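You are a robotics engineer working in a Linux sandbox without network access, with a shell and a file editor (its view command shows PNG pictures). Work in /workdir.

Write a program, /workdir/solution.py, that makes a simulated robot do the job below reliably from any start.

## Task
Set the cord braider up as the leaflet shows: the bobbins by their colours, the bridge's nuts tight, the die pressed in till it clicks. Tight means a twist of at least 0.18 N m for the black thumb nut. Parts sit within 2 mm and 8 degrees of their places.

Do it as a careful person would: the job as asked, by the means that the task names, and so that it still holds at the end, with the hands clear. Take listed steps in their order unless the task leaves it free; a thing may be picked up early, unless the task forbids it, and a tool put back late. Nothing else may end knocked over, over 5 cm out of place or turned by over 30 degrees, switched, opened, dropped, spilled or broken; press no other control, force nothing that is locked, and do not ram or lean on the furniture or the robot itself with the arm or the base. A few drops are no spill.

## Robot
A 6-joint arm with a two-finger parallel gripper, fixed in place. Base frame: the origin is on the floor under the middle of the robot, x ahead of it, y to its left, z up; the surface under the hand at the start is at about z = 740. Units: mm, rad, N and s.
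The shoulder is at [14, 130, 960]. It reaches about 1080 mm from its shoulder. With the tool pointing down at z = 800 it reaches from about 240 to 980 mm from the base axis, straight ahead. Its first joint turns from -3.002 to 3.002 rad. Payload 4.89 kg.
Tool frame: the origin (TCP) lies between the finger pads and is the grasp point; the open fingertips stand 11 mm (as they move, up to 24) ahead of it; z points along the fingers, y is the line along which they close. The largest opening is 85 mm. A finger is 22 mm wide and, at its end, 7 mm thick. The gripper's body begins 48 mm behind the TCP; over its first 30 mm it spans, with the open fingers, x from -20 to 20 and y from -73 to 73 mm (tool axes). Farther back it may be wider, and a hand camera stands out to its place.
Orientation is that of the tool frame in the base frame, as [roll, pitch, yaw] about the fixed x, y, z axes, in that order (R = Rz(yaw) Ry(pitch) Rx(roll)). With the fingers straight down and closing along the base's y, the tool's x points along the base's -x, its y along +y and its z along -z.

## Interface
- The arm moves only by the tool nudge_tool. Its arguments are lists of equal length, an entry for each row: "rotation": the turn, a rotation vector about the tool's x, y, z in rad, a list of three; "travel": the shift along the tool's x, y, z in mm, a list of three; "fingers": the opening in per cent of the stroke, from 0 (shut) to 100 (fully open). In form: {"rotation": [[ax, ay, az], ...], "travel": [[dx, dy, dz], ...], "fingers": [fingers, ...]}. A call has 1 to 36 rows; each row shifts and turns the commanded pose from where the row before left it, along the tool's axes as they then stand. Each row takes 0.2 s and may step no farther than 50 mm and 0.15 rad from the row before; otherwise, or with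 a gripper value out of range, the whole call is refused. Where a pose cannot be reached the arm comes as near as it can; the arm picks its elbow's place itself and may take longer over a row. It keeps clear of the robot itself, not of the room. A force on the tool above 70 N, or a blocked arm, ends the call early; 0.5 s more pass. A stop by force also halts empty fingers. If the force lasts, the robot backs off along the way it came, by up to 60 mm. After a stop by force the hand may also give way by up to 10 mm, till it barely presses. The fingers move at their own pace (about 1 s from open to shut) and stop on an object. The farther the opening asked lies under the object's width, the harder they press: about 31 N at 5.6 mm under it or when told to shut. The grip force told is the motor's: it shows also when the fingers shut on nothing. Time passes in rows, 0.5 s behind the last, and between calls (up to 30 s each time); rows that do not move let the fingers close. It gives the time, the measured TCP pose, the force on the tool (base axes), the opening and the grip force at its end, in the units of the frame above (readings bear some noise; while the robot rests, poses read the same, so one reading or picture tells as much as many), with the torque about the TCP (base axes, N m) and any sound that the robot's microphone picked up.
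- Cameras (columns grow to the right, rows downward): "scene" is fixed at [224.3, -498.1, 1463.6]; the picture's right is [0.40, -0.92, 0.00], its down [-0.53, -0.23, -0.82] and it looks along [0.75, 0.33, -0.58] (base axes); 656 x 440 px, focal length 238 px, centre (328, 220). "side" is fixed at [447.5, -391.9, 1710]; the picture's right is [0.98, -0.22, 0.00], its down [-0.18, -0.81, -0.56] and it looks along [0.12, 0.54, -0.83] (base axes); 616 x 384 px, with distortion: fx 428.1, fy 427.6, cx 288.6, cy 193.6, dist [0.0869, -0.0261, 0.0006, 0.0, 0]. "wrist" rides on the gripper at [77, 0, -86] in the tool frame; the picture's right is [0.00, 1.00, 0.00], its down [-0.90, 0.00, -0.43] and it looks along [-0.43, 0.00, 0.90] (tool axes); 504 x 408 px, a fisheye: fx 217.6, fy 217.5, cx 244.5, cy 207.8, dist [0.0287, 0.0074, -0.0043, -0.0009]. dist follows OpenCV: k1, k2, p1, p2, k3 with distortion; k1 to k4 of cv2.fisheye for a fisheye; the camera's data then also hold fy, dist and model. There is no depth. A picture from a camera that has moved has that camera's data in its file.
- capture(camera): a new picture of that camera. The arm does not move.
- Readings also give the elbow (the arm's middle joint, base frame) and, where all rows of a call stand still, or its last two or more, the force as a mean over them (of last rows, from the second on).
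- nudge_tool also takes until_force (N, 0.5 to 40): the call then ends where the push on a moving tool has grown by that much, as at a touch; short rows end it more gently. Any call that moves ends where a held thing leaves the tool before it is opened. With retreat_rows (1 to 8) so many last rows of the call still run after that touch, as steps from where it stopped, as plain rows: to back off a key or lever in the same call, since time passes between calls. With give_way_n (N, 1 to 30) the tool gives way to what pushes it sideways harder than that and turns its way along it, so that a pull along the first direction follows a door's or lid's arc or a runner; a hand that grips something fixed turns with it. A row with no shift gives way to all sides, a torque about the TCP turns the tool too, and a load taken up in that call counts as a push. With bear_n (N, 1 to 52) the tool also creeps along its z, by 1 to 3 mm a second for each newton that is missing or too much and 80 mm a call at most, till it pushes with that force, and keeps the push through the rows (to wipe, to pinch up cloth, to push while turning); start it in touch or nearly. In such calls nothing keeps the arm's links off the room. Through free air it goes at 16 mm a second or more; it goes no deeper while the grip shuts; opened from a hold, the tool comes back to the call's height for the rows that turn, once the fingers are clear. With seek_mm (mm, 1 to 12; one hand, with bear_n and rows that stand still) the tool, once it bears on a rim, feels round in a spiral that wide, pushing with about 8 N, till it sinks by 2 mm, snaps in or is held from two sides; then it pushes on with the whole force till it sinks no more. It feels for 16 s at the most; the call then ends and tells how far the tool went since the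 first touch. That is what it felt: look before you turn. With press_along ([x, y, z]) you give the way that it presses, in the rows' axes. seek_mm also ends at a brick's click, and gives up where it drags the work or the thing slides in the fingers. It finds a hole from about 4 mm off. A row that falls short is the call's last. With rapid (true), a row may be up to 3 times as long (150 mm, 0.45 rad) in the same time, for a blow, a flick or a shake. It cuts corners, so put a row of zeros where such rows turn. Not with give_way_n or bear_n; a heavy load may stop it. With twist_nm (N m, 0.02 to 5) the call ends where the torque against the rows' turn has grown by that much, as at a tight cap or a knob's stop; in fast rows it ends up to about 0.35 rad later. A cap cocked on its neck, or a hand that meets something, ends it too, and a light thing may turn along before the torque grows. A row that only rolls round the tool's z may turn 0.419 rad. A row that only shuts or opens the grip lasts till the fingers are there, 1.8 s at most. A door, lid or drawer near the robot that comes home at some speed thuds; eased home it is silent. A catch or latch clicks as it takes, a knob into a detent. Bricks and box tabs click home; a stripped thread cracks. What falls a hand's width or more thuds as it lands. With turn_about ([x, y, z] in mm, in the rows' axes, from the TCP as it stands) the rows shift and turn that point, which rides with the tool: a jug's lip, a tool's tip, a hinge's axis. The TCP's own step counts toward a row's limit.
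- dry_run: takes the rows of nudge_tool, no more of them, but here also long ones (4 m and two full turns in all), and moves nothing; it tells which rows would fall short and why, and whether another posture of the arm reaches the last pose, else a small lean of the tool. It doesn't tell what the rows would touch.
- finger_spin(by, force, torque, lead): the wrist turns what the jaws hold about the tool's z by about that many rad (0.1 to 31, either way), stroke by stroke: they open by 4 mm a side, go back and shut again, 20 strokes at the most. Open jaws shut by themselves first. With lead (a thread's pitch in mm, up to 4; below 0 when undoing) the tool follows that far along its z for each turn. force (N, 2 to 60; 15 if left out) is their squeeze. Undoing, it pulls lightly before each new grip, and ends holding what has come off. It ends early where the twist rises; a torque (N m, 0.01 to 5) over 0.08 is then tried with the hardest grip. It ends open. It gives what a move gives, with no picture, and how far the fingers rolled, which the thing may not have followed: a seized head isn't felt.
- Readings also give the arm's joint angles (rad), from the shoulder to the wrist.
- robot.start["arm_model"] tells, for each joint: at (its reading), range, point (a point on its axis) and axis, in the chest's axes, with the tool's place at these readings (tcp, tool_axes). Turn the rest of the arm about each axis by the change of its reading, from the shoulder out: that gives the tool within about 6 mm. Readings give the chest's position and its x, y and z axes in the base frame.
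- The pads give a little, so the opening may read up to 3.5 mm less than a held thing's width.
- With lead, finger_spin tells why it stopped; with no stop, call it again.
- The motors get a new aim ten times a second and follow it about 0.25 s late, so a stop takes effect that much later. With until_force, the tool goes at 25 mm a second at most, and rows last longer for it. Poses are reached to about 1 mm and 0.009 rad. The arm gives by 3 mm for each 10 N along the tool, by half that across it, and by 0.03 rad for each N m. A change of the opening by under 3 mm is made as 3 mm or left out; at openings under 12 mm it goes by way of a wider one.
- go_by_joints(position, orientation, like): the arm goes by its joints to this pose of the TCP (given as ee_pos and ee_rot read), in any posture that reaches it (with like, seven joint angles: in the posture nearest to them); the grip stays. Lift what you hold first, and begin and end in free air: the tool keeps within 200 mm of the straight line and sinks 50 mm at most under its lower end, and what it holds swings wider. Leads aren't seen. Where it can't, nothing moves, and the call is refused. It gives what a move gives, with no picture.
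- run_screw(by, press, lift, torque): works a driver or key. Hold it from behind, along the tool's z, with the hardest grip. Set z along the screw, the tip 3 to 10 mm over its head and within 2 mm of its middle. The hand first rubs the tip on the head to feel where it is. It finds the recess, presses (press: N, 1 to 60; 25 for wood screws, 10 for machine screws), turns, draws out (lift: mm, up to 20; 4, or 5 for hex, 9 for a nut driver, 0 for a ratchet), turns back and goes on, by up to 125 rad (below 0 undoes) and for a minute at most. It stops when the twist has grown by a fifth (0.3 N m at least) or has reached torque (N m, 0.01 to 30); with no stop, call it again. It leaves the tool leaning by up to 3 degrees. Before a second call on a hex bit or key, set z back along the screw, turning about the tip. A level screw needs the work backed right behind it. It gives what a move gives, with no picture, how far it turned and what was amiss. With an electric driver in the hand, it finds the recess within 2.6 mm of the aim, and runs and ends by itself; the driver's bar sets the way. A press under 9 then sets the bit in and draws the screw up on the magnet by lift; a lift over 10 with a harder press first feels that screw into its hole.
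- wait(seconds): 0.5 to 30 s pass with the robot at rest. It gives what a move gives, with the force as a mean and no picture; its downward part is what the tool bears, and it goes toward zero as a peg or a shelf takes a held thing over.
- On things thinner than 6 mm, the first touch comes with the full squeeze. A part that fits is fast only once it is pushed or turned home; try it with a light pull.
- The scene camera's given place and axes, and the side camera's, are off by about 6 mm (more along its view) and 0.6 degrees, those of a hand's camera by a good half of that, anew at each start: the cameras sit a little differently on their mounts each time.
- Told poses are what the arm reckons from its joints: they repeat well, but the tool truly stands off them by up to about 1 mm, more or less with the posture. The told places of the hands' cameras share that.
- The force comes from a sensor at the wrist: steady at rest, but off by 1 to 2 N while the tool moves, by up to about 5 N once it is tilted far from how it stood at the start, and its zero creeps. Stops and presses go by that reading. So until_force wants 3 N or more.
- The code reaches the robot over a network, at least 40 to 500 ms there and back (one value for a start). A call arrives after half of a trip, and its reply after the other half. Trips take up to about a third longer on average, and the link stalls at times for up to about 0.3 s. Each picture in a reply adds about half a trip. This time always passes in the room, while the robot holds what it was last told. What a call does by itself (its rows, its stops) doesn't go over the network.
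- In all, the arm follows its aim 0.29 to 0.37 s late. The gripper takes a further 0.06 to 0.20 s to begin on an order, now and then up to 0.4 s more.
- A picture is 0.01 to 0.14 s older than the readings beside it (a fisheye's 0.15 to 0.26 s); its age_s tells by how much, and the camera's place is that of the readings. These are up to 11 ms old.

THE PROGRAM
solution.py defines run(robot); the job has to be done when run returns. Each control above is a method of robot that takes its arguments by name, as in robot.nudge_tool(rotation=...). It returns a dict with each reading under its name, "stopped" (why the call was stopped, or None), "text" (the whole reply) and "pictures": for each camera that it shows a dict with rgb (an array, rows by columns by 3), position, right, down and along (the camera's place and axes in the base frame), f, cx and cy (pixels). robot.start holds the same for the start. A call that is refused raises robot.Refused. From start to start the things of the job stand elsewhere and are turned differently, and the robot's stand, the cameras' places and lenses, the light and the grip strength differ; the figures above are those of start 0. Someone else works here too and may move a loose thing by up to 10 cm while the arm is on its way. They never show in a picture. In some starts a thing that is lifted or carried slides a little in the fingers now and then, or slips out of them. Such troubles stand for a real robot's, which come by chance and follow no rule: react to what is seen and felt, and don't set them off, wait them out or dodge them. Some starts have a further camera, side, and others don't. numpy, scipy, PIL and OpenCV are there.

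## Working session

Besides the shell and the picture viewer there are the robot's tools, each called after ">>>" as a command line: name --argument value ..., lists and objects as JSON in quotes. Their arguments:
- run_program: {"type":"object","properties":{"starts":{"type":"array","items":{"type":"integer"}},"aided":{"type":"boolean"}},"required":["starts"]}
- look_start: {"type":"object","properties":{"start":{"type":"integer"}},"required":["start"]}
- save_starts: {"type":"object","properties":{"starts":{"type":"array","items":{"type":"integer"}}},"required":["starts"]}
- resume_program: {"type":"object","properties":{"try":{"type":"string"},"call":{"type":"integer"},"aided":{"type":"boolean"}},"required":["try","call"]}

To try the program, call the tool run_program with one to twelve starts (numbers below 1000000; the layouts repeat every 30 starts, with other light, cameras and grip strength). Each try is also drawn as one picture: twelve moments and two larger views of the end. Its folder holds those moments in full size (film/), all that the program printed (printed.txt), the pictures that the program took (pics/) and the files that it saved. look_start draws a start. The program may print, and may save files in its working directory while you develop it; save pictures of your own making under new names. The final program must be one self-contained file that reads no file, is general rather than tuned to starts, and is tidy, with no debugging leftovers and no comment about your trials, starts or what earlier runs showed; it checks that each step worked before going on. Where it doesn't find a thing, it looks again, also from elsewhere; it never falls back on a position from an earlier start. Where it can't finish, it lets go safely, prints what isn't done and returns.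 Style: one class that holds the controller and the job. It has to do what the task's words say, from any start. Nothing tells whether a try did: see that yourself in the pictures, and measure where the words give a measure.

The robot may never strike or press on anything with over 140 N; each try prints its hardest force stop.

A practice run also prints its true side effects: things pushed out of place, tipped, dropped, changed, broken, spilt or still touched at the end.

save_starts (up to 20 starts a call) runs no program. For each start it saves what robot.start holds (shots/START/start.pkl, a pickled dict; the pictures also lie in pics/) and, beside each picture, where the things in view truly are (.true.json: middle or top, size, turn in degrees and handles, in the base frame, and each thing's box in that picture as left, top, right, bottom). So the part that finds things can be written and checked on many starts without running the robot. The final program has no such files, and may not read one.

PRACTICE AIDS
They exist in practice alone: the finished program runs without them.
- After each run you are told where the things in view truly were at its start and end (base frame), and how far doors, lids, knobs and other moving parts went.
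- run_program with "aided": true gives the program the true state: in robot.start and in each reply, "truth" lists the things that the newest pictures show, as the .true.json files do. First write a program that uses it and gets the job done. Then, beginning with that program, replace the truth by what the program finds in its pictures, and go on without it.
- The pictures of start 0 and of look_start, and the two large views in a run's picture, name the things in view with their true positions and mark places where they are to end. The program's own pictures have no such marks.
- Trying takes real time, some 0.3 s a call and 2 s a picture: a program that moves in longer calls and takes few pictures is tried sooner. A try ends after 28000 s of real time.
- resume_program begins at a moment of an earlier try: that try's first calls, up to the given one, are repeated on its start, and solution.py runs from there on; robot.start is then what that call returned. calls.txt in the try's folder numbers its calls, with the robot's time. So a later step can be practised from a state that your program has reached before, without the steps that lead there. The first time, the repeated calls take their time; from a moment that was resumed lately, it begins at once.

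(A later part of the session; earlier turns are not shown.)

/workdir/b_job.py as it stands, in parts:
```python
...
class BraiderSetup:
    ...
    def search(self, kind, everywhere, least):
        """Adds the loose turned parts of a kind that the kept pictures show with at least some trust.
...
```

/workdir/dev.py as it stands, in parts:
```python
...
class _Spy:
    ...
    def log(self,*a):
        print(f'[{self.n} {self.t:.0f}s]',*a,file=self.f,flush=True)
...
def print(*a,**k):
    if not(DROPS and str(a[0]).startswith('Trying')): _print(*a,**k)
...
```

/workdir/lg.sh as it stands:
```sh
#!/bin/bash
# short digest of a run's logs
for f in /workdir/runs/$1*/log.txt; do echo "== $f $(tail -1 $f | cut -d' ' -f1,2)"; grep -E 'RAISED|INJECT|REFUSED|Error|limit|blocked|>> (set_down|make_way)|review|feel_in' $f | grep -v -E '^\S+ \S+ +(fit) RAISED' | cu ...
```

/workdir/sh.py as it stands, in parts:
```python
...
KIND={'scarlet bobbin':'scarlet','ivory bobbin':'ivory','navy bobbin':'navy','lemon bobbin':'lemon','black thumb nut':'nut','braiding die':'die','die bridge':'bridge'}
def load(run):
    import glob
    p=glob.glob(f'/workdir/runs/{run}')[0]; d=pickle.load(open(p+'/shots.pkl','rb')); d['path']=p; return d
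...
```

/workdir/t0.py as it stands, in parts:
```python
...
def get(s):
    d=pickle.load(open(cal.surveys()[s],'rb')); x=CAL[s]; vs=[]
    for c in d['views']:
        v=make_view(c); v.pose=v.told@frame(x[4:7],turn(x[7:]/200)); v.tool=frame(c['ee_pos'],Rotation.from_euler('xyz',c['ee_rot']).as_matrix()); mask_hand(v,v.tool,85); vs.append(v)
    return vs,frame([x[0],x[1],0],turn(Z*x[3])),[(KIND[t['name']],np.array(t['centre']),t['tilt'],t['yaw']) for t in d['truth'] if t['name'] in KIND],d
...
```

>>> run_program --starts '[145,148,150,151,152,153,154,155,156,157,160,161]' --aided true

```text
start 145: the program ran to its end; ended at 1039 s after 376 calls; force stops 0; side effects: none; picture: runs/043_start145/film.png
truly, at the start (base frame, mm): scarlet bobbin middle [260.0, 649.0, 776.0], turned 156.0 degrees; ivory bobbin middle [157.0, 620.0, 755.0], turned 133.0 degrees; navy bobbin middle [302.0, 844.0, 776.0], turned -97.0 degrees; lemon bobbin middle [339.0, 750.0, 776.0], turned 103.0 degrees; ivory bobbin middle [390.0, 802.0, 776.0], turned -20.0 degrees; scarlet bobbin middle [275.0, 789.0, 776.0], turned -45.0 degrees; lemon bobbin middle [229.0, 743.0, 776.0], turned -45.0 degrees; navy bobbin middle [281.0, 504.0, 768.0], turned 105.0 degrees; die bridge middle [582.0, 407.0, 762.0], turned 44.0 degrees; black thumb nut middle [580.0, 249.0, 747.0], turned -39.0 degrees; black thumb nut middle [640.0, 301.0, 747.0], turned -6.0 degrees; braiding die middle [726.0, 368.0, 749.0], turned 24.0 degrees
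truly, at the end (base frame, mm): scarlet bobbin middle [386.0, 532.0, 820.0], turned 161.0 degrees; ivory bobbin middle [523.0, 589.0, 820.0], turned 145.0 degrees; navy bobbin middle [483.0, 493.0, 820.0], turned -97.0 degrees; lemon bobbin middle [426.0, 630.0, 820.0], turned 88.0 degrees; ivory bobbin middle [387.0, 589.0, 820.0], turned 11.0 degrees; scarlet bobbin middle [523.0, 532.0, 820.0], turned -51.0 degrees; lemon bobbin middle [426.0, 493.0, 820.0], turned -56.0 degrees; navy bobbin middle [483.0, 629.0, 820.0], turned 110.0 degrees; die bridge middle [455.0, 561.0, 894.0], turned -45.0 degrees; black thumb nut middle [370.0, 646.0, 905.0], turned -75.0 degrees; black thumb nut middle [540.0, 476.0, 905.0], turned -31.0 degrees; braiding die middle [455.0, 561.0, 900.0], turned 26.0 degrees
Trying again: the lemon part is not in the fingers
The braider is set up.
calls 376 time 1038.7

start 148: the program ran to its end; ended at 966 s after 384 calls; force stops 0; side effects: none; picture: runs/043_start148/film.png
truly, at the start (base frame, mm): scarlet bobbin middle [671.0, 248.0, 768.0], turned -124.0 degrees; ivory bobbin middle [601.0, 433.0, 768.0], turned -49.0 degrees; navy bobbin middle [1051.0, 365.0, 768.0], turned -166.0 degrees; lemon bobbin middle [859.0, 327.0, 768.0], turned -75.0 degrees; ivory bobbin middle [928.0, 338.0, 771.0], turned -135.0 degrees; scarlet bobbin middle [989.0, 480.0, 768.0], turned 20.0 degrees; lemon bobbin middle [764.0, 441.0, 776.0], turned 124.0 degrees; navy bobbin middle [612.0, 279.0, 768.0], turned 90.0 degrees; die bridge middle [818.0, -18.0, 762.0], turned 0.0 degrees; black thumb nut middle [697.0, -104.0, 749.0], turned 93.0 degrees; black thumb nut middle [828.0, -118.0, 747.0], turned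 140.0 degrees; braiding die middle [900.0, -107.0, 749.0], turned -40.0 degrees; brass bush middle [703.0, -205.0, 754.0], turned -90.0 degrees; brass bush middle [703.0, -260.0, 754.0], turned -90.0 degrees; pinion spindle middle [813.0, -205.0, 775.0], turned -90.0 degrees; brass bush middle [703.0, -315.0, 754.0], turned -90.0 degrees
truly, at the end (base frame, mm): scarlet bobbin middle [749.0, 203.0, 820.0], turned -123.0 degrees; ivory bobbin middle [790.0, 243.0, 820.0], turned -44.0 degrees; navy bobbin middle [886.0, 203.0, 820.0], turned -116.0 degrees; lemon bobbin middle [846.0, 244.0, 820.0], turned -75.0 degrees; ivory bobbin middle [886.0, 147.0, 820.0], turned -134.0 degrees; scarlet bobbin middle [846.0, 107.0, 820.0], turned 9.0 degrees; lemon bobbin middle [749.0, 147.0, 820.0], turned 107.0 degrees; navy bobbin middle [789.0, 107.0, 820.0], turned 86.0 degrees; die bridge middle [817.0, 176.0, 894.0], turned -90.0 degrees; black thumb nut middle [818.0, 295.0, 905.0], turned 88.0 degrees; black thumb nut middle [818.0, 55.0, 905.0], turned 103.0 degrees; braiding die middle [817.0, 176.0, 900.0], turned -43.0 degrees
The braider is set up.
calls 384 time 966.1

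start 150: the program ran to its end; ended at 872 s after 321 calls; force stops 0; side effects: none; picture: runs/043_start150/film.png
truly, at the start (base frame, mm): scarlet bobbin middle [548.0, 250.0, 768.0], turned -18.0 degrees; ivory bobbin middle [502.0, 425.0, 768.0], turned -148.0 degrees; navy bobbin middle [903.0, 439.0, 768.0], turned 10.0 degrees; lemon bobbin middle [718.0, 279.0, 768.0], turned -92.0 degrees; ivory bobbin middle [805.0, 276.0, 771.0], turned -166.0 degrees; scarlet bobbin middle [748.0, 397.0, 776.0], turned -90.0 degrees; lemon bobbin middle [681.0, 467.0, 768.0], turned 76.0 degrees; navy bobbin middle [531.0, 329.0, 768.0], turned 101.0 degrees; die bridge middle [721.0, -58.0, 762.0], turned -3.0 degrees; black thumb nut middle [462.0, -137.0, 747.0], turned 93.0 degrees; black thumb nut middle [713.0, -188.0, 747.0], turned 122.0 degrees; braiding die middle [737.0, -117.0, 759.0], turned -86.0 degrees
truly, at the end (base frame, mm): scarlet bobbin middle [649.0, 153.0, 820.0], turned -14.0 degrees; ivory bobbin middle [786.0, 96.0, 820.0], turned -153.0 degrees; navy bobbin middle [690.0, 56.0, 820.0], turned -49.0 degrees; lemon bobbin middle [746.0, 193.0, 820.0], turned 38.0 degrees; ivory bobbin middle [690.0, 194.0, 820.0], turned -166.0 degrees; scarlet bobbin middle [746.0, 57.0, 820.0], turned -130.0 degrees; lemon bobbin middle [650.0, 97.0, 820.0], turned 37.0 degrees; navy bobbin middle [786.0, 153.0, 820.0], turned 76.0 degrees; die bridge middle [718.0, 124.0, 894.0], turned -90.0 degrees; black thumb nut middle [718.0, 245.0, 905.0], turned 57.0 degrees; black thumb nut middle [718.0, 5.0, 905.0], turned 85.0 degrees; braiding die middle [718.0, 124.0, 900.0], turned -104.0 degrees
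The braider is set up.
calls 321 time 871.7

start 151: the program ran to its end; ended at 935 s after 340 calls; force stops 0; side effects: none; picture: runs/043_start151/film.png
truly, at the start (base frame, mm): scarlet bobbin middle [252.0, 707.0, 776.0], turned -45.0 degrees; ivory bobbin middle [64.0, 642.0, 768.0], turned -87.0 degrees; navy bobbin middle [291.0, 912.0, 755.0], turned 28.0 degrees; lemon bobbin middle [334.0, 728.0, 771.0], turned -150.0 degrees; ivory bobbin middle [343.0, 799.0, 776.0], turned -45.0 degrees; scarlet bobbin middle [225.0, 857.0, 768.0], turned -16.0 degrees; lemon bobbin middle [223.0, 759.0, 776.0], turned -24.0 degrees; navy bobbin middle [178.0, 586.0, 768.0], turned -174.0 degrees; die bridge middle [559.0, 462.0, 762.0], turned 43.0 degrees; black thumb nut middle [364.0, 316.0, 747.0], turned 161.0 degrees; black thumb nut middle [579.0, 367.0, 751.0], turned 111.0 degrees; braiding die middle [682.0, 421.0, 749.0], turned 43.0 degrees
truly, at the end (base frame, mm): scarlet bobbin middle [351.0, 568.0, 820.0], turned -45.0 degrees; ivory bobbin middle [487.0, 625.0, 820.0], turned -82.0 degrees; navy bobbin middle [448.0, 528.0, 820.0], turned -120.0 degrees; lemon bobbin middle [391.0, 528.0, 820.0], turned -154.0 degrees; ivory bobbin middle [351.0, 624.0, 820.0], turned -30.0 degrees; scarlet bobbin middle [487.0, 568.0, 820.0], turned -21.0 degrees; lemon bobbin middle [391.0, 664.0, 820.0], turned -23.0 degrees; navy bobbin middle [448.0, 664.0, 820.0], turned -179.0 degrees; die bridge middle [419.0, 596.0, 894.0], turned -45.0 degrees; black thumb nut middle [334.0, 681.0, 905.0], turned 128.0 degrees; black thumb nut middle [504.0, 511.0, 905.0], turned 111.0 degrees; braiding die middle [419.0, 596.0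, 900.0], turned 48.0 degrees
The braider is set up.
calls 340 time 935.1

start 152: the program ran to its end; ended at 686 s after 322 calls; force stops 0; side effects: none; picture: runs/043_start152/film.png
truly, at the start (base frame, mm): scarlet bobbin middle [787.0, -393.0, 768.0], turned -99.0 degrees; ivory bobbin middle [788.0, -227.0, 776.0], turned -135.0 degrees; navy bobbin middle [989.0, -446.0, 768.0], turned -75.0 degrees; lemon bobbin middle [835.0, -364.0, 776.0], turned -135.0 degrees; ivory bobbin middle [899.0, -428.0, 776.0], turned 132.0 degrees; scarlet bobbin middle [923.0, -282.0, 755.0], turned -49.0 degrees; lemon bobbin middle [876.0, -228.0, 755.0], turned -36.0 degrees; navy bobbin middle [631.0, -203.0, 768.0], turned -133.0 degrees; die bridge middle [530.0, -626.0, 762.0], turned -45.0 degrees; black thumb nut middle [277.0, -526.0, 747.0], turned 150.0 degrees; black thumb nut middle [433.0, -648.0, 751.0], turned 179.0 degrees; braiding die middle [550.0, -803.0, 749.0], turned 129.0 degrees
truly, at the end (base frame, mm): scarlet bobbin middle [639.0, -422.0, 820.0], turned -94.0 degrees; ivory bobbin middle [695.0, -559.0, 820.0], turned -103.0 degrees; navy bobbin middle [1039.0, -523.0, 768.0], turned -75.0 degrees; lemon bobbin middle [835.0, -364.0, 776.0], turned -135.0 degrees; ivory bobbin middle [695.0, -422.0, 820.0], turned 146.0 degrees; scarlet bobbin middle [639.0, -558.0, 820.0], turned -93.0 degrees; lemon bobbin middle [876.0, -228.0, 755.0], turned -36.0 degrees; navy bobbin middle [735.0, -518.0, 820.0], turned -120.0 degrees; die bridge middle [530.0, -626.0, 762.0], turned -45.0 degrees; black thumb nut middle [277.0, -526.0, 747.0], turned 150.0 degrees; black thumb nut middle [433.0, -648.0, 751.0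], turned 179.0 degrees; braiding die middle [550.0, -803.0, 749.0], turned 129.0 degrees
Trying again: the navy part is not in the fingers
Trying again: the hand has no room at the navy part
Trying again: the hand has no room at the navy part
Trying again: the hand has no room at the navy part
Trying again: the hand has no room at the navy part
Trying again: the hand has no room at the navy part
Stopped: the navy part could not be fitted. Not fitted: navy, lemon, lemon, bridge, nut, nut, die.
calls 322 time 685.5

start 153: the program ran to its end; ended at 1193 s after 395 calls; force stops 0; side effects: none; picture: runs/043_start153/film.png
truly, at the start (base frame, mm): scarlet bobbin middle [316.0, 715.0, 768.0], turned -66.0 degrees; ivory bobbin middle [133.0, 664.0, 768.0], turned 67.0 degrees; navy bobbin middle [365.0, 894.0, 776.0], turned 110.0 degrees; lemon bobbin middle [329.0, 800.0, 776.0], turned -45.0 degrees; ivory bobbin middle [406.0, 813.0, 771.0], turned -90.0 degrees; scarlet bobbin middle [183.0, 823.0, 768.0], turned -81.0 degrees; lemon bobbin middle [238.0, 799.0, 776.0], turned -45.0 degrees; navy bobbin middle [245.0, 642.0, 755.0], turned -163.0 degrees; die bridge middle [591.0, 495.0, 762.0], turned 45.0 degrees; black thumb nut middle [388.0, 355.0, 747.0], turned -139.0 degrees; black thumb nut middle [595.0, 334.0, 747.0], turned 66.0 degrees; braiding die middle [668.0, 448.0, 750.0], turned -6.0 degrees
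truly, at the end (base frame, mm): scarlet bobbin middle [386.0, 603.0, 820.0], turned -71.0 degrees; ivory bobbin middle [386.0, 659.0, 820.0], turned 67.0 degrees; navy bobbin middle [483.0, 700.0, 820.0], turned 105.0 degrees; lemon bobbin middle [426.0, 700.0, 820.0], turned -48.0 degrees; ivory bobbin middle [523.0, 660.0, 820.0], turned -85.0 degrees; scarlet bobbin middle [523.0, 603.0, 820.0], turned -87.0 degrees; lemon bobbin middle [427.0, 563.0, 820.0], turned -40.0 degrees; navy bobbin middle [483.0, 564.0, 820.0], turned 6.0 degrees; die bridge middle [454.0, 631.0, 894.0], turned 135.0 degrees; black thumb nut middle [540.0, 547.0, 905.0], turned -173.0 degrees; black thumb nut middle [370.0, 716.0, 905.0], turned 54.0 degrees; braiding die middle [454.0, 631.0, 900.0], turned -11.0 degrees
Trying again: the ivory part is not in its seat
The braider is set up.
calls 395 time 1192.3

start 154: the program ran to its end; ended at 874 s after 300 calls; force stops 0; side effects: none; picture: runs/043_start154/film.png
truly, at the start (base frame, mm): scarlet bobbin middle [216.0, 691.0, 776.0], turned -127.0 degrees; ivory bobbin middle [90.0, 586.0, 768.0], turned -61.0 degrees; navy bobbin middle [229.0, 808.0, 776.0], turned 136.0 degrees; lemon bobbin middle [237.0, 627.0, 768.0], turned -119.0 degrees; ivory bobbin middle [300.0, 787.0, 776.0], turned 97.0 degrees; scarlet bobbin middle [181.0, 780.0, 776.0], turned -41.0 degrees; lemon bobbin middle [169.0, 713.0, 776.0], turned 45.0 degrees; navy bobbin middle [179.0, 521.0, 768.0], turned 171.0 degrees; die bridge middle [510.0, 435.0, 762.0], turned 46.0 degrees; black thumb nut middle [480.0, 324.0, 755.0], turned -44.0 degrees; black thumb nut middle [569.0, 328.0, 747.0], turned 58.0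 degrees; braiding die middle [699.0, 430.0, 749.0], turned -109.0 degrees
truly, at the end (base frame, mm): scarlet bobbin middle [315.0, 532.0, 820.0], turned -122.0 degrees; ivory bobbin middle [453.0, 589.0, 820.0], turned -85.0 degrees; navy bobbin middle [413.0, 492.0, 820.0], turned 141.0 degrees; lemon bobbin middle [356.0, 629.0, 820.0], turned -124.0 degrees; ivory bobbin middle [316.0, 589.0, 820.0], turned 57.0 degrees; scarlet bobbin middle [452.0, 532.0, 820.0], turned -66.0 degrees; lemon bobbin middle [355.0, 493.0, 820.0], turned 40.0 degrees; navy bobbin middle [412.0, 629.0, 820.0], turned 166.0 degrees; die bridge middle [384.0, 561.0, 894.0], turned 135.0 degrees; black thumb nut middle [469.0, 476.0, 905.0], turned -83.0 degrees; black thumb nut middle [299.0, 646.0, 905.0], turned 25.0 degrees; braiding die middle [384.0, 561.0, 900.0], turned -104.0 degrees
The braider is set up.
calls 300 time 873.6

start 155: the program ran to its end; ended at 1112 s after 391 calls; force stops 0; side effects: none; picture: runs/043_start155/film.png
truly, at the start (base frame, mm): scarlet bobbin middle [76.0, 703.0, 776.0], turned -176.0 degrees; ivory bobbin middle [-10.0, 682.0, 768.0], turned 132.0 degrees; navy bobbin middle [188.0, 891.0, 776.0], turned -45.0 degrees; lemon bobbin middle [134.0, 810.0, 776.0], turned 152.0 degrees; ivory bobbin middle [232.0, 867.0, 776.0], turned -70.0 degrees; scarlet bobbin middle [44.0, 824.0, 755.0], turned -135.0 degrees; lemon bobbin middle [-11.0, 781.0, 768.0], turned 148.0 degrees; navy bobbin middle [78.0, 455.0, 768.0], turned 30.0 degrees; die bridge middle [397.0, 412.0, 762.0], turned 55.0 degrees; black thumb nut middle [368.0, 263.0, 755.0], turned 148.0 degrees; black thumb nut middle [427.0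, 309.0, 752.0], turned 127.0 degrees; braiding die middle [495.0, 475.0, 757.0], turned -36.0 degrees; bobbin board middle [142.0, 799.0, 751.0], turned -45.0 degrees; bridge board middle [419.0, 397.0, 749.0], turned -35.0 degrees; braider leaflet middle [462.0, 843.0, 873.0], turned -47.0 degrees
truly, at the end (base frame, mm): scarlet bobbin middle [245.0, 603.0, 820.0], turned 179.0 degrees; ivory bobbin middle [381.0, 660.0, 820.0], turned 138.0 degrees; navy bobbin middle [341.0, 700.0, 820.0], turned -65.0 degrees; lemon bobbin middle [285.0, 699.0, 820.0], turned 137.0 degrees; ivory bobbin middle [245.0, 660.0, 820.0], turned -70.0 degrees; scarlet bobbin middle [382.0, 603.0, 820.0], turned 135.0 degrees; lemon bobbin middle [285.0, 563.0, 820.0], turned 103.0 degrees; navy bobbin middle [342.0, 563.0, 820.0], turned 20.0 degrees; die bridge middle [313.0, 632.0, 894.0], turned 135.0 degrees; black thumb nut middle [228.0, 716.0, 905.0], turned 123.0 degrees; black thumb nut middle [398.0, 547.0, 905.0], turned 120.0 degrees; braiding die middle [313.0, 632.0, 900.0], turned -36.0 degrees
Trying again: the ivory part is not in the fingers
The braider is set up.
calls 391 time 1110.8

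start 156: the program ran to its end; ended at 956 s after 384 calls; force stops 0; side effects: none; picture: runs/043_start156/film.png
truly, at the start (base frame, mm): scarlet bobbin middle [584.0, 344.0, 768.0], turned -139.0 degrees; ivory bobbin middle [632.0, 555.0, 768.0], turned -3.0 degrees; navy bobbin middle [810.0, 551.0, 768.0], turned -150.0 degrees; lemon bobbin middle [790.0, 440.0, 776.0], turned -96.0 degrees; ivory bobbin middle [836.0, 385.0, 768.0], turned -84.0 degrees; scarlet bobbin middle [713.0, 550.0, 768.0], turned 168.0 degrees; lemon bobbin middle [702.0, 490.0, 776.0], turned 100.0 degrees; navy bobbin middle [631.0, 385.0, 771.0], turned -142.0 degrees; die bridge middle [619.0, 37.0, 762.0], turned 5.0 degrees; black thumb nut middle [562.0, -17.0, 755.0], turned -37.0 degrees; black thumb nut middle [632.0, -46.0, 751.0], turned 40.0 degrees; braiding die middle [703.0, -60.0, 751.0], turned 7.0 degrees
truly, at the end (base frame, mm): scarlet bobbin middle [650.0, 253.0, 820.0], turned -139.0 degrees; ivory bobbin middle [786.0, 197.0, 820.0], turned -13.0 degrees; navy bobbin middle [786.0, 253.0, 820.0], turned -151.0 degrees; lemon bobbin middle [746.0, 294.0, 820.0], turned -91.0 degrees; ivory bobbin middle [690.0, 293.0, 820.0], turned -89.0 degrees; scarlet bobbin middle [746.0, 157.0, 820.0], turned 167.0 degrees; lemon bobbin middle [650.0, 197.0, 820.0], turned 75.0 degrees; navy bobbin middle [689.0, 157.0, 820.0], turned -94.0 degrees; die bridge middle [718.0, 226.0, 894.0], turned 90.0 degrees; black thumb nut middle [718.0, 345.0, 905.0], turned -65.0 degrees; black thumb nut middle [718.0, 105.0, 905.0], turned 10.0 degrees; braiding die middle [718.0, 226.0, 900.0], turned 75.0 degrees; bridge board middle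 [621.0, 11.0, 749.0], turned -85.0 degrees
The braider is set up.
calls 384 time 956.2

start 157: the program ran to its end; ended at 1078 s after 424 calls; force stops 0; side effects: none; picture: runs/043_start157/film.png
truly, at the start (base frame, mm): scarlet bobbin middle [287.0, 675.0, 776.0], turned 76.0 degrees; ivory bobbin middle [116.0, 609.0, 768.0], turned 97.0 degrees; navy bobbin middle [324.0, 832.0, 768.0], turned -166.0 degrees; lemon bobbin middle [378.0, 639.0, 770.0], turned -158.0 degrees; ivory bobbin middle [441.0, 699.0, 770.0], turned 36.0 degrees; scarlet bobbin middle [266.0, 776.0, 768.0], turned 115.0 degrees; lemon bobbin middle [203.0, 719.0, 768.0], turned -70.0 degrees; navy bobbin middle [164.0, 518.0, 768.0], turned 67.0 degrees; die bridge middle [626.0, 389.0, 762.0], turned 45.0 degrees; black thumb nut middle [586.0, 265.0, 755.0], turned 30.0 degrees; black thumb nut middle [662.0, 349.0, 755.0], turned -17.0 degrees; braiding die middle [726.0, 357.0, 749.0], turned 130.0 degrees; bridge board middle [646.0, 370.0, 749.0], turned -45.0 degrees
truly, at the end (base frame, mm): scarlet bobbin middle [422.0, 497.0, 820.0], turned 71.0 degrees; ivory bobbin middle [559.0, 554.0, 820.0], turned 0.0 degrees; navy bobbin middle [518.0, 594.0, 820.0], turned -171.0 degrees; lemon bobbin middle [462.0, 457.0, 820.0], turned -9.0 degrees; ivory bobbin middle [422.0, 554.0, 820.0], turned 28.0 degrees; scarlet bobbin middle [558.0, 497.0, 820.0], turned -131.0 degrees; lemon bobbin middle [462.0, 594.0, 820.0], turned -35.0 degrees; navy bobbin middle [519.0, 457.0, 820.0], turned 62.0 degrees; die bridge middle [490.0, 526.0, 894.0], turned 135.0 degrees; black thumb nut middle [405.0, 610.0, 905.0], turned -6.0 degrees; black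 thumb nut middle [575.0, 441.0, 905.0], turned -53.0 degrees; braiding die middle [490.0, 526.0, 900.0], turned 120.0 degrees
Trying again: the hand met something over the scarlet part
Trying again: the ivory part is not in the fingers
The braider is set up.
calls 424 time 1077.5

start 160: the program ran to its end; ended at 936 s after 338 calls; force stops 0; side effects: none; picture: runs/043_start160/film.png
truly, at the start (base frame, mm): scarlet bobbin middle [662.0, 346.0, 776.0], turned 21.0 degrees; ivory bobbin middle [483.0, 356.0, 768.0], turned 40.0 degrees; navy bobbin middle [814.0, 462.0, 772.0], turned 44.0 degrees; lemon bobbin middle [755.0, 276.0, 768.0], turned -99.0 degrees; ivory bobbin middle [835.0, 281.0, 768.0], turned 132.0 degrees; scarlet bobbin middle [763.0, 419.0, 776.0], turned -88.0 degrees; lemon bobbin middle [711.0, 401.0, 776.0], turned -69.0 degrees; navy bobbin middle [556.0, 366.0, 768.0], turned 136.0 degrees; die bridge middle [663.0, -75.0, 762.0], turned 3.0 degrees; black thumb nut middle [520.0, -147.0, 751.0], turned -77.0 degrees; black thumb nut middle [616.0, -146.0, 755.0], turned 31.0 degrees; braiding die middle [845.0, -181.0, 749.0], turned 143.0 degrees
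truly, at the end (base frame, mm): scarlet bobbin middle [650.0, 153.0, 820.0], turned 16.0 degrees; ivory bobbin middle [787.0, 97.0, 820.0], turned 55.0 degrees; navy bobbin middle [689.0, 57.0, 820.0], turned -15.0 degrees; lemon bobbin middle [746.0, 193.0, 820.0], turned -90.0 degrees; ivory bobbin middle [689.0, 194.0, 820.0], turned 133.0 degrees; scarlet bobbin middle [747.0, 57.0, 820.0], turned -87.0 degrees; lemon bobbin middle [650.0, 97.0, 820.0], turned -80.0 degrees; navy bobbin middle [787.0, 153.0, 820.0], turned 111.0 degrees; die bridge middle [718.0, 126.0, 894.0], turned 90.0 degrees; black thumb nut middle [718.0, 245.0, 905.0], turned -110.0 degrees; black thumb nut middle [718.0, 5.0, 905.0], turned 2.0 degrees; braiding die middle [718.0, 126.0, 900.0], turned 143.0 degrees
The braider is set up.
calls 338 time 935.5

start 161: the program ran to its end; ended at 931 s after 306 calls; force stops 0; side effects: none; picture: runs/043_start161/film.png
truly, at the start (base frame, mm): scarlet bobbin middle [274.0, 712.0, 776.0], turned 122.0 degrees; ivory bobbin middle [144.0, 563.0, 768.0], turned 84.0 degrees; navy bobbin middle [380.0, 933.0, 768.0], turned -51.0 degrees; lemon bobbin middle [345.0, 809.0, 776.0], turned -163.0 degrees; ivory bobbin middle [435.0, 771.0, 770.0], turned -155.0 degrees; scarlet bobbin middle [279.0, 860.0, 768.0], turned 47.0 degrees; lemon bobbin middle [226.0, 819.0, 768.0], turned -29.0 degrees; navy bobbin middle [189.0, 614.0, 768.0], turned -144.0 degrees; die bridge middle [636.0, 457.0, 762.0], turned 46.0 degrees; black thumb nut middle [418.0, 319.0, 747.0], turned 54.0 degrees; black thumb nut middle [641.0, 357.0, 755.0], turned 65.0 degrees; braiding die middle [716.0, 458.0, 760.0], turned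 -44.0 degrees; bobbin board middle [318.0, 768.0, 751.0], turned -45.0 degrees
truly, at the end (base frame, mm): scarlet bobbin middle [422.0, 568.0, 820.0], turned 127.0 degrees; ivory bobbin middle [422.0, 625.0, 820.0], turned 99.0 degrees; navy bobbin middle [518.0, 664.0, 820.0], turned -20.0 degrees; lemon bobbin middle [462.0, 665.0, 820.0], turned -157.0 degrees; ivory bobbin middle [558.0, 624.0, 820.0], turned -163.0 degrees; scarlet bobbin middle [558.0, 568.0, 820.0], turned -148.0 degrees; lemon bobbin middle [462.0, 527.0, 820.0], turned -74.0 degrees; navy bobbin middle [519.0, 528.0, 820.0], turned -139.0 degrees; die bridge middle [489.0, 596.0, 894.0], turned 135.0 degrees; black thumb nut middle [405.0, 681.0, 905.0], turned 16.0 degrees; black thumb nut middle [575.0, 511.0, 905.0], turned 28.0 degrees; braiding die middle [489.0, 596.0, 900.0], turned -40.0 degrees
The braider is set up.
calls 306 time 930.9
```

```bash
cd /workdir; ./lg.sh 043 170 | grep -v -E 'review|set_down|feel_in'; grep -h ROUTE runs/043*/log.txt | cut -c1-200 | head -60
```

```text
== /workdir/runs/043_start145/log.txt [374 1038s]
[145 255s]   pick RAISED the lemon part is not in the fingers 
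== /workdir/runs/043_start148/log.txt [382 965s]
== /workdir/runs/043_start150/log.txt [319 871s]
== /workdir/runs/043_start151/log.txt [338 934s]
== /workdir/runs/043_start152/log.txt [320 684s]
[136 266s]   pick RAISED the navy part is not in the fingers 
[180 356s]   >> make_way ({kind=navy pose=[288.  239.  769.4]T0})
[180 356s]   make_way RAISED the hand has no room at the navy part 
[217 434s]   >> make_way ({kind=navy pose=[278.9 238.  772.8]T16})
[217 434s]   make_way RAISED the hand has no room at the navy part 
[235 467s]   >> make_way ({kind=navy pose=[285.2 240.3 773. ]T4})
[235 467s]   make_way RAISED the hand has no room at the navy part 
[259 529s]   >> make_way ({kind=navy pose=[288.2 240.3 769.2]T0})
[259 529s]   make_way RAISED the hand has no room at the navy part 
[295 610s]   >> make_way ({kind=navy pose=[253.4 228.2 801.9]T76})
[295 610s]   make_way RAISED the hand has no room at the navy part 
[319 672s]   >> make_way ({kind=navy pose=[286.3 239.4 769.3]T0})
[319 672s]   make_way RAISED the hand has no room at the navy part 
== /workdir/runs/043_start153/log.txt [393 1191s]
== /workdir/runs/043_start154/log.txt [298 872s]
== /workdir/runs/043_start155/log.txt [389 1110s]
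[96 190s]   hover RAISED the ivory part is not in the fingers 
== /workdir/runs/043_start156/log.txt [382 955s]
== /workdir/runs/043_start157/log.txt [422 1076s]
[49 79s]   pick RAISED the hand met something over the scarlet part 
[103 190s]   hover RAISED the ivory part is not in the fingers 
== /workdir/runs/043_start160/log.txt [336 934s]
== /workdir/runs/043_start161/log.txt [304 930s]
[53 85s]      ROUTE gaps [25 25 25 25 25 25 25 25 25 25 25 25 25 25 25 25 25 25 25 25 25 25] ease -1.2 -1.2 142.3 cpu0
[97 191s]      ROUTE gaps [ 1 14] ease 89.0 84.5 84.5 cpu0
[185 358s]      ROUTE gaps [ 0  5 11 18 25 25 25 25 25 25 25 25] ease 94.6 83.1 93.3 cpu0
```

```bash
cd /workdir && grep -n -B22 -A30 'not in the fingers' runs/043_start152/log.txt | head -90 | cut -c1-220
```

```text
122-[118 231s]      . nudge_ 1 0.0  pos [ 787.3 -227.2  802.4] F [-0.2  1.1  0.5] Tz -0.01 w 30.4 g 26.9 q6 0.836   
123-[119 234s]      . nudge_ 2 0.0 {'until_force': 20} pos [ 787.1 -227.3  852.4] F [ 0.   0.2 -0.1] Tz -0.04 w 30.4 g 26.3 q6 0.836   
124-[119 234s]   pick -> None   cpu0
125-[120 240s]      . nudge_ 27 0.0  pos [ 697.2 -559.1  919.6] F [-0.1  0.3 -0.7] Tz -0.03 w 30.0 g 26.3 q6 -0.003   
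126-[122 242s]    check_grip -> False ERR[-0.18  0.66  0.45] T0/0  cpu0
127-[123 243s]      . nudge_ 1 0.0  pos [ 694.8 -558.6  912. ] F [0.1 0.7 0.4] Tz 0.0 w 30.0 g 27.0 q6 -0.014   
128-[124 245s]      . nudge_ 1 0.0  pos [ 694.9 -559.5  911.9] F [-0.5  0.9  0.6] Tz -0.01 w 30.0 g 27.2 q6 -0.007   
129-[124 245s]   hover -> [ 68.4 -28.3 820. ]T0   cpu0
130-[125 248s]      . nudge_ 2 0.0 {'until_force': 5} pos [ 695.4 -558.7  846.4] F [0.2 0.8 1. ] Tz 0.01 w 30.0 g 27.1 q6 -0.005 stopped in row 2: the force on the tool changed by as much as was asked; the commanded pose
131-[125 248s]   lower -> 0.45   cpu0
132-[126 250s]      . nudge_ 1 47.674418604651166  pos [ 695.4 -558.7  846.4] F [0.  0.6 0.2] Tz 0.01 w 41.2 g 0.0 q6 -0.005   
133-[127 252s]      . nudge_ 2 47.674418604651166  pos [ 695.2 -559.1  911.8] F [-0.7  0.4  0.5] Tz -0.02 w 41.2 g 0.0 q6 -0.005   
134-[129 253s]      sees ivory True 0.57 [ 0.25 -0.33  0.18] ERR[ 0.19 -0.14  0.18] T0/0
135-[129 253s]  fit -> None   cpu1
136-[129 253s]  >> fit (navy, [ 68.4  28.3 820. ]T0)
137-[129 253s]   plan_grasp -> {tool=[184.9 255.7 808.4]T150 lift=50 width=30 tilt=0.00 seats=False} ERR[-0.7  -0.2   0.17] T0/0  cpu0
138-[130 257s]      . nudge_ 8 47.674418604651166  pos [ 950.  -425.3  865.5] F [-1.7  1.9  1.7] Tz -0.1 w 41.2 g 0.0 q6 -0.056   
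139-[132 258s]      sees navy True 0.80 [0.22 0.25 0.08] ERR[-0.48  0.06  0.25] T0/0
140-[133 261s]      . nudge_ 1 47.674418604651166  pos [ 965.  -431.1  836.7] F [-1.9  2.   1.8] Tz -0.06 w 41.2 g 0.1 q6 -0.052   
141-[134 262s]      . nudge_ 1 47.674418604651166  pos [ 964.2 -432.   836. ] F [-1.9  2.   1.3] Tz -0.09 w 41.2 g 0.2 q6 -0.059   
142-[135 265s]      . nudge_ 1 47.674418604651166 {'until_force': 6} pos [ 978.2 -439.6  808.1] F [-1.1  2.3  1.5] Tz -0.11 w 41.2 g 0.1 q6 -0.058   
143-[136 266s]      . nudge_ 1 0.0  pos [ 978.3 -439.5  808.2] F [-0.9  2.4  1.5] Tz -0.12 w 0.0 g 16.1 q6 -0.058   
144:[136 266s]   pick RAISED the navy part is not in the fingers 
145-[137 269s]      . nudge_ 2 47.674418604651166 {'until_force': 15} pos [ 958.6 -428.6  847. ] F [-1.2  1.8  1.7] Tz -0.09 w 40.4 g 0.1 q6 -0.059   
146-[137 269s]   recover -> None   cpu0
147-[138 271s]      . nudge_ 1 100.0  pos [ 958.7 -428.6  846.9] F [-1.1  1.9  1.7] Tz -0.1 w 85.2 g 0.0 q6 -0.059   
148-[139 274s]      . nudge_ 9 100.0  pos [ 828.1 -385.1 1004.5] F [0.1 0.1 0.4] Tz -0.04 w 85.2 g 0.0 q6 -0.707   
149-[142 279s]      . nudge_ 12 100.0  pos [ 821.9 -331.5  981.8] F [-0.1  0.5  1.2] Tz -0.01 w 85.2 g 0.0 q6 0.901   
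150-[145 283s]      . nudge_ 6 100.0  pos [ 777.9 -276.1  984.6] F [ 0.4  0.1 -0.1] Tz -0.01 w 85.2 g 0.1 q6 0.244   
151-[148 288s]      . nudge_ 6 100.0  pos [ 628.7 -452.9 1003.9] F [-0.2  0.9  0.2] Tz -0.01 w 85.2 g 0.0 q6 -0.072   
152-[151 292s]      . nudge_ 9 100.0  pos [ 580.7 -571.6  993.9] F [-0.5  0.8  0.4] Tz -0.01 w 85.2 g 0.1 q6 -1.442   
153-[154 297s]      . nudge_ 9 100.0  pos [ 474.3 -623.4  955.1] F [0.3 0.5 0.4] Tz 0.0 w 85.2 g 0.1 q6 -0.384   
154-[157 313s]      . nudge_ 7 100.0  pos [ 622.5 -505.   983.9] F [-0.7  0.4  0.6] Tz -0.03 w 85.2 g 0.1 q6 -0.997   
155-[160 319s]      . nudge_ 13 100.0  pos [ 680.8 -447.2  983.5] F [-0.5  0.8  0.2] Tz -0.01 w 85.2 g 0.1 q6 0.86   
156-[162 320s]    take_stock -> None N=12
157-      {kind=navy pose=[288.  239.  769.4]T0} 0.80 ERR[ 0.32 -2.11  1.39] T0/0 
158-      {kind=navy pose=[-228.2  176.9  768. ]T0} 0.79 ERR[-0.62 -1.    0.  ] T0/0 
159-      {kind=lemon pose=[-37.9 334.8 756.5]T87} 0.78 ERR[0.56 1.08 1.5 ] T87/90 
160-      {kind=lemon pose=[ 29.7 207.9 776.4]T0} 0.74 ERR[-0.35 -0.47  0.43] T0/0 
161-      {kind=bridge pose=[  -0.3 -192.6  762. ]T0} 0.70 ERR[ 0.2  -0.45  0.  ] T0/0 
162-      {kind=nut pose=[-249.7 -301.4  747. ]T0} 0.83 ERR[-0.03 -0.94  0.  ] T0/0 
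163-      {kind=nut pose=[ -53.5 -276.2  751.1]T45} 0.77 ERR[0.5  0.13 0.1 ] T45/45 
164-      {kind=die pose=[ 138.7 -303.8  750.7]T0} 0.77 ERR[-0.15 -0.34  1.65] T0/0  cpu14
165-[162 320s]   look_round -> None   cpu14
166-[162 320s]   plan_grasp -> {tool=[-228.2  176.9  793.4]T180 lift=50 width=30 tilt=0.00 seats=True} ERR[-0.62 -1.    0.  ] T0/0  cpu0
167-[163 325s]      . nudge_ 1 47.674418604651166  pos [ 680.8 -447.2  983.5] F [-0.6  0.7  0.3] Tz -0.01 w 40.8 g 0.1 q6 0.859   
168-[164 328s]      . nudge_ 11 47.674418604651166  pos [ 630.2 -203.8  858.2] F [-0.7  0.7  0.8] Tz -0.02 w 40.8 g 0.0 q6 -0.304   
169-[166 330s]      sees navy True 0.69 [0.3  0.43 0.08] ERR[-0.32 -0.57  0.08] T0/0
170-[167 332s]      . nudge_ 1 47.674418604651166  pos [ 630.8 -203.2  825.7] F [-0.7  0.8  0.9] Tz 0.0 w 40.8 g 0.1 q6 -0.302   
171-[168 334s]      . nudge_ 1 47.674418604651166  pos [ 630.3 -204.3  825.3] F [-0.3  0.7  0.6] Tz 0.0 w 40.8 g 0.0 q6 -0.307   
172-[169 336s]      . nudge_ 1 47.674418604651166 {'until_force': 6} pos [ 631.  -203.   793.4] F [-0.6  0.   1. ] Tz -0.02 w 40.8 g 0.1 q6 -0.305   
173-[170 338s]      . nudge_ 1 0.0  pos [ 631.  -203.   793.5] F [-0.4 -0.1  1.2] Tz -0.01 w 30.4 g 26.9 q6 -0.305   
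174-[171 341s]      . nudge_ 2 0.0 {'until_force': 20} pos [ 630.9 -204.   843.1] F [-0.2  0.8  0. ] Tz -0.03 w 30.4 g 27.2 q6 -0.305   
```

```bash
cd /workdir && cat runs/038_start129/printed.txt; cat runs/039_start136/printed.txt; for r in 042_start142 043_start145 043_start157; do echo == $r; grep -B9 -A0 -E 'pick RAISED' runs/$r/log.txt | cut -c1-200;  done; grep -A12 take_stock runs/043_start157/log.txt | grep -E 'take_stock|scarlet' | head; grep -A12 take_stock runs/043_start145/log.txt | grep -E 'take_stock|lemon' | head;  grep -A12 take_stock runs/042_start142/log.txt | grep -E 'take_stock|navy' | head; grep RAISED runs/042_start142/log.txt
```

```text
Trying again: the navy part is not where it was
Trying again: the hand has no room at the navy part
Trying again: the hand has no room at the navy part
Trying again: the hand has no room at the navy part
Trying again: the hand has no room at the navy part
Trying again: the hand has no room at the navy part
Stopped: the navy part could not be fitted. Not fitted: navy, lemon, lemon, bridge, nut, nut, die.
Trying again: the nut part is not where it was
The braider is set up.
== 042_start142
[109 218s]  fit -> None   cpu1
[109 218s]  >> fit (navy, [-28.3 -68.4 820. ]T0)
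[109 218s]   plan_grasp -> {tool=[123.2 340.1 808.3]T150 lift=50 width=30 tilt=0.00 seats=False} ERR[0.57 1.72 0.  ] T0/0  cpu0
[110 223s]      . nudge_ 20 47.674418604651166  pos [380.5 927.4 865. ] F [-0.4 -0.8  0.5] Tz -0.02 w 41.2 g 0.1 q6 -0.756   
[112 224s]      sees navy True 0.76 [-0.84 -0.86 -0.74] ERR[-0.27  0.86 -0.74] T0/0
[113 226s]      . nudge_ 1 47.674418604651166  pos [375.8 942.6 835.1] F [-0.5  0.4  0. ] Tz 0.01 w 41.2 g 0.1 q6 -0.731   
[114 227s]      . nudge_ 1 47.674418604651166  pos [375.4 943.1 835. ] F [-0.3  0.1  0.1] Tz 0.02 w 41.2 g 0.1 q6 -0.74   
[115 230s]      . nudge_ 1 47.674418604651166 {'until_force': 6} pos [371.  958.3 807.5] F [-0.4 -0.4  0.1] Tz 0.0 w 41.2 g 0.1 q6 -0.728   
[116 232s]      . nudge_ 1 0.0  pos [370.9 958.3 807.3] F [-0.6 -0.3  0.1] Tz -0.01 w 0.0 g 19.9 q6 -0.728   
[116 232s]   pick RAISED the navy part is not in the fingers 
== 043_start145
[137 240s]  >> fit (lemon, [ 28.3  68.4 820. ]T0)
[137 240s]   plan_grasp -> {tool=[ 51.9 215.8 801.8]T180 lift=50 width=30 tilt=0.00 seats=True} ERR[-0.71 -0.21  0.38] T0/0  cpu0
[138 246s]      . nudge_ 23 47.674418604651166  pos [338.9 749.8 867.9] F [0.2 0.8 0.7] Tz 0.01 w 40.3 g 0.0 q6 0.78   
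[140 247s]      sees lemon True 0.73 [0.09 0.25 0.07] ERR[-0.62  0.04  0.45] T0/0
[141 248s]      . nudge_ 1 47.674418604651166  pos [338.6 749.9 833.6] F [0.1 0.7 0.6] Tz 0.02 w 40.8 g 0.1 q6 0.785   
[142 249s]      . nudge_ 1 47.674418604651166  pos [338.5 750.1 833.7] F [0.3 0.8 0.4] Tz 0.01 w 40.3 g 0.0 q6 0.792   
[143 251s]      . nudge_ 1 47.674418604651166 {'until_force': 6} pos [338.2 749.9 801.9] F [0.  0.3 1.6] Tz 0.01 w 40.3 g 0.1 q6 0.792   
[144 252s]      . nudge_ 1 0.0  pos [338.2 749.9 802. ] F [-0.1  0.5  1.9] Tz 0.01 w 30.4 g 28.1 q6 0.792   
[145 255s]      . nudge_ 2 0.0 {'until_force': 20} pos [338.2 750.1 852.1] F [0.4 0.3 0. ] Tz -0.01 w 0.0 g 9.7 q6 0.792 stopped in row 2: the held thing left the tool; the commanded pose is now the m
[145 255s]   pick RAISED the lemon part is not in the fingers 
== 043_start157
[42 71s]      . nudge_ 2 47.674418604651166  pos [422.3 496.6 910.5] F [0.4 0.5 0.3] Tz 0.0 w 40.4 g 0.0 q6 -1.555   
[44 72s]      sees scarlet True 0.72 [-0.6   0.38  0.29] ERR[-0.45 -0.23  0.29] T0/0
[44 72s]  fit -> None   cpu1
[44 72s]  >> fit (scarlet, [ 28.3 -68.4 820. ]T0)
[44 72s]   plan_grasp -> {tool=[ 19.4 331.6 793. ]T158 lift=50 width=30 tilt=0.00 seats=True} ERR[ 0.69 -0.06  0.53] T0/0  cpu0
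[45 76s]      . nudge_ 14 47.674418604651166  pos [288.8 755.4 854.3] F [0.2 0.4 0.6] Tz 0.03 w 40.4 g 0.2 q6 -1.344   
[47 77s]      sees scarlet True 0.80 [ 0.23 -0.02 -0.18] ERR[ 0.92 -0.08  0.35] T0/0
[48 78s]      . nudge_ 1 47.674418604651166  pos [278.6 764.7 822.3] F [ 0.6  0.3 -0.2] Tz 0.06 w 40.4 g 0.0 q6 -1.337   
[49 79s]      . nudge_ 1 47.674418604651166 {'until_force': 6} pos [277.8 765.7 820.1] F [ 0.8  1.1 -0.1] Tz 0.1 w 40.4 g 0.0 q6 -1.333 stopped in row 1: the force on the tool changed by as much as wa
[49 79s]   pick RAISED the hand met something over the scarlet part 
[24 28s]  take_stock -> None N=12
      {kind=scarlet pose=[ 19.4 335.9 768.5]T0} 0.83 ERR[ 0.69 -0.06  0.53] T0/0 
      {kind=scarlet pose=[-37.9 249.  775.7]T0} 0.75 ERR[ 0.64 -0.99 -0.26] T0/0 
[74 125s]    take_stock -> None N=12
      {kind=scarlet pose=[-17.9 331.3 768. ]T0} 0.82 ERR[ 0.59 -0.63  0.  ] T0/0 
[128 238s]    take_stock -> None N=12
[24 31s]  take_stock -> None N=12
      {kind=lemon pose=[ 51.9 215.8 776.4]T0} 0.83 ERR[-0.71 -0.21  0.38] T0/0 
      {kind=lemon pose=[-30.8 288.4 776.1]T0} 0.81 ERR[-0.54 -0.48  0.11] T0/0 
[182 332s]    take_stock -> None N=12
      {kind=lemon pose=[-30.8 288.  776.4]T0} 0.80 ERR[-0.27 -0.7   0.37] T0/0 
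      {kind=lemon pose=[ 52.2 216.3 776.2]T0} 0.79 ERR[-0.88 -0.67  0.21] T0/0 
[187 359s]      sees lemon True 0.66 [ 0.4  -0.35 -0.24] ERR[-0.48 -1.02 -0.03] T0/0
[24 36s]  take_stock -> None N=12
      {kind=navy pose=[-245.3  119.8  768. ]T0} 0.77 ERR[ 0.64 -0.24  0.  ] T0/0 
      {kind=navy pose=[130.8 353.2 768. ]T0} 0.73 ERR[0.57 1.72 0.  ] T0/0 
[143 282s]    take_stock -> None N=12
      {kind=navy pose=[154.2 295.9 768. ]T0} 0.77 ERR[0.65 0.78 0.  ] T0/0 
[147 298s]      sees navy True 0.77 [-1.04 -0.28 -0.36] ERR[-0.39  0.5  -0.36] T0/0
[116 232s]   pick RAISED the navy part is not in the fingers 
```

```bash
cd /workdir && cat > t35.py <<'E'
from sh import *
import glob
for run,kind,n0,n1 in (('042_start142','navy',112,140),('043_start152','navy',132,150),('043_start157','scarlet',47,70)):
    d=load(run); print(run)
    for s in d['shots']:
        if n0<=s['n']<=n1: print(' ',s['n'],[(t['centre'],t['yaw'],t['tilt']) for t in s['truth'] if KIND.get(t['name'])==kind])
# all shallow grips so far
import re,subprocess
for f in sorted(glob.glob('runs/04[23]*/log.txt')+glob.glob('runs/0[23]*/log.txt')):
    L=open(f).read().split('\n')
    for i,l in enumerate(L):
        if 'plan_grasp -> {' in l and 'seats=False' in l and 'tilt=0.00' in l and 'width=30' in l:
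            nxt=[m for m in L[i+1:i+14] if 'pick' in m]
            w=[re.search(r' w (\S+)',m).group(1) for m in L[i+1:i+14] if 'nudge_ 1 0.0  pos' in m][:1]
            print(f.split('/')[1],l[:100].split('{')[1][:40],l.split('ERR')[-1][:22],w,nxt[0][10:70] if nxt else '')
E
python t35.py
```

```text
042_start142
  112 [([368.0, 972.0, 768.0], -94.0, 0), ([554.0, 700.0, 820.0], 46.0, 0)]
  122 [([425.0, 949.0, 768.0], -94.0, 0), ([554.0, 700.0, 820.0], 46.0, 0)]
  125 [([425.0, 949.0, 768.0], -94.0, 0), ([554.0, 700.0, 820.0], 46.0, 0)]
  128 [([425.0, 949.0, 768.0], -94.0, 0), ([554.0, 700.0, 820.0], 46.0, 0)]
  131 [([425.0, 949.0, 768.0], -94.0, 0), ([554.0, 700.0, 820.0], 46.0, 0)]
  134 [([425.0, 949.0, 768.0], -94.0, 0), ([554.0, 700.0, 820.0], 46.0, 0)]
  137 [([425.0, 949.0, 768.0], -94.0, 0), ([554.0, 700.0, 820.0], 46.0, 0)]
  140 [([425.0, 949.0, 768.0], -94.0, 0), ([554.0, 700.0, 820.0], 46.0, 0)]
043_start152
  132 [([989.0, -446.0, 768.0], -75.0, 0), ([631.0, -203.0, 768.0], -133.0, 0)]
  141 [([1039.0, -523.0, 768.0], -75.0, 0), ([631.0, -203.0, 768.0], -133.0, 0)]
  144 [([1039.0, -523.0, 768.0], -75.0, 0), ([631.0, -203.0, 768.0], -133.0, 0)]
  147 [([1039.0, -523.0, 768.0], -75.0, 0), ([631.0, -203.0, 768.0], -133.0, 0)]
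  150 [([1039.0, -523.0, 768.0], -75.0, 0), ([631.0, -203.0, 768.0], -133.0, 0)]
043_start157
  47 [([422.0, 497.0, 820.0], 71.0, 0), ([266.0, 776.0, 768.0], 115.0, 0)]
  53 [([422.0, 497.0, 820.0], 71.0, 0), ([243.0, 747.0, 768.0], 115.0, 0)]
  56 [([422.0, 497.0, 820.0], 71.0, 0), ([243.0, 747.0, 768.0], 115.0, 0)]
  59 [([422.0, 497.0, 820.0], 71.0, 0), ([243.0, 747.0, 768.0], 115.0, 0)]
  62 [([422.0, 497.0, 820.0], 71.0, 0), ([243.0, 747.0, 768.0], 115.0, 0)]
  65 [([422.0, 497.0, 820.0], 71.0, 0), ([243.0, 747.0, 768.0], 115.0, 0)]
  68 [([422.0, 497.0, 820.0], 71.0, 0), ([243.0, 747.0, 768.0], 115.0, 0)]
022_start22 pose=[130.  352.4 768.2]T0 tool=[125.3 3 [ 0.83 -0.29  0.15] T0 ['30.5']    pick -> None   cpu0
022_start28 pose=[171.  304.2 768.1]T0 tool=[157.8 2 [-0.22  0.47  0.15] T0 ['30.0']  pick -> None   cpu0
022_start28 pose=[232.9 189.6 768.2]T0 tool=[217.5 1 [-0.41  0.76  0.2 ] T0 ['0.0']    pick RAISED the navy part is not in the fingers 
026_start32 pose=[196.2 258.7 768. ]T0 tool=[186.1 2 [-0.32 -0.46  0.  ] T0 ['30.4']    pick -> None   cpu0
026_start49 pose=[161.7 236.6 755.8]T88 tool=[125.9  [-1.1  -1.08  0.84] T8 ['30.4']    pick -> None   cpu0
026_start58 pose=[170.7 304.  768.3]T0 tool=[157.6 2 [-1.14  0.77  0.28] T0 ['30.0']  pick -> None   cpu0
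032_start47 pose=[-214.2  348.5  755.7]T90 tool=[-24 [ 0.11 -0.52  0.66] T9 ['30.4']    pick -> None   cpu0
042_start142 tool=[123.2 340.1 808.3]T150 lift=50 wid [0.57 1.72 0.  ] T0/0  ['0.0']    pick RAISED the navy part is not in the fingers 
042_start148 tool=[158.  296.7 808.3]T150 lift=50 wid [-0.2  -1.29  0.  ] T0 ['30.0']  pick -> None   cpu0
042_start158 tool=[225.7 296.3 807.3]T142 lift=50 wid [ 0.41 -0.56  0.8 ] T0 ['30.0']    pick -> None   cpu0
042_start178 tool=[157.4 296.3 808.8]T150 lift=50 wid [-0.61 -1.11  0.47] T0 ['30.0']  pick -> None   cpu0
043_start148 tool=[157.8 296.4 808.3]T150 lift=50 wid [-0.54 -1.36  0.  ] T0 ['30.0']  pick -> None   cpu0
043_start152 tool=[184.9 255.7 808.4]T150 lift=50 wid [-0.7  -0.2   0.17] T0 ['0.0']    pick RAISED the navy part is not in the fingers 
```

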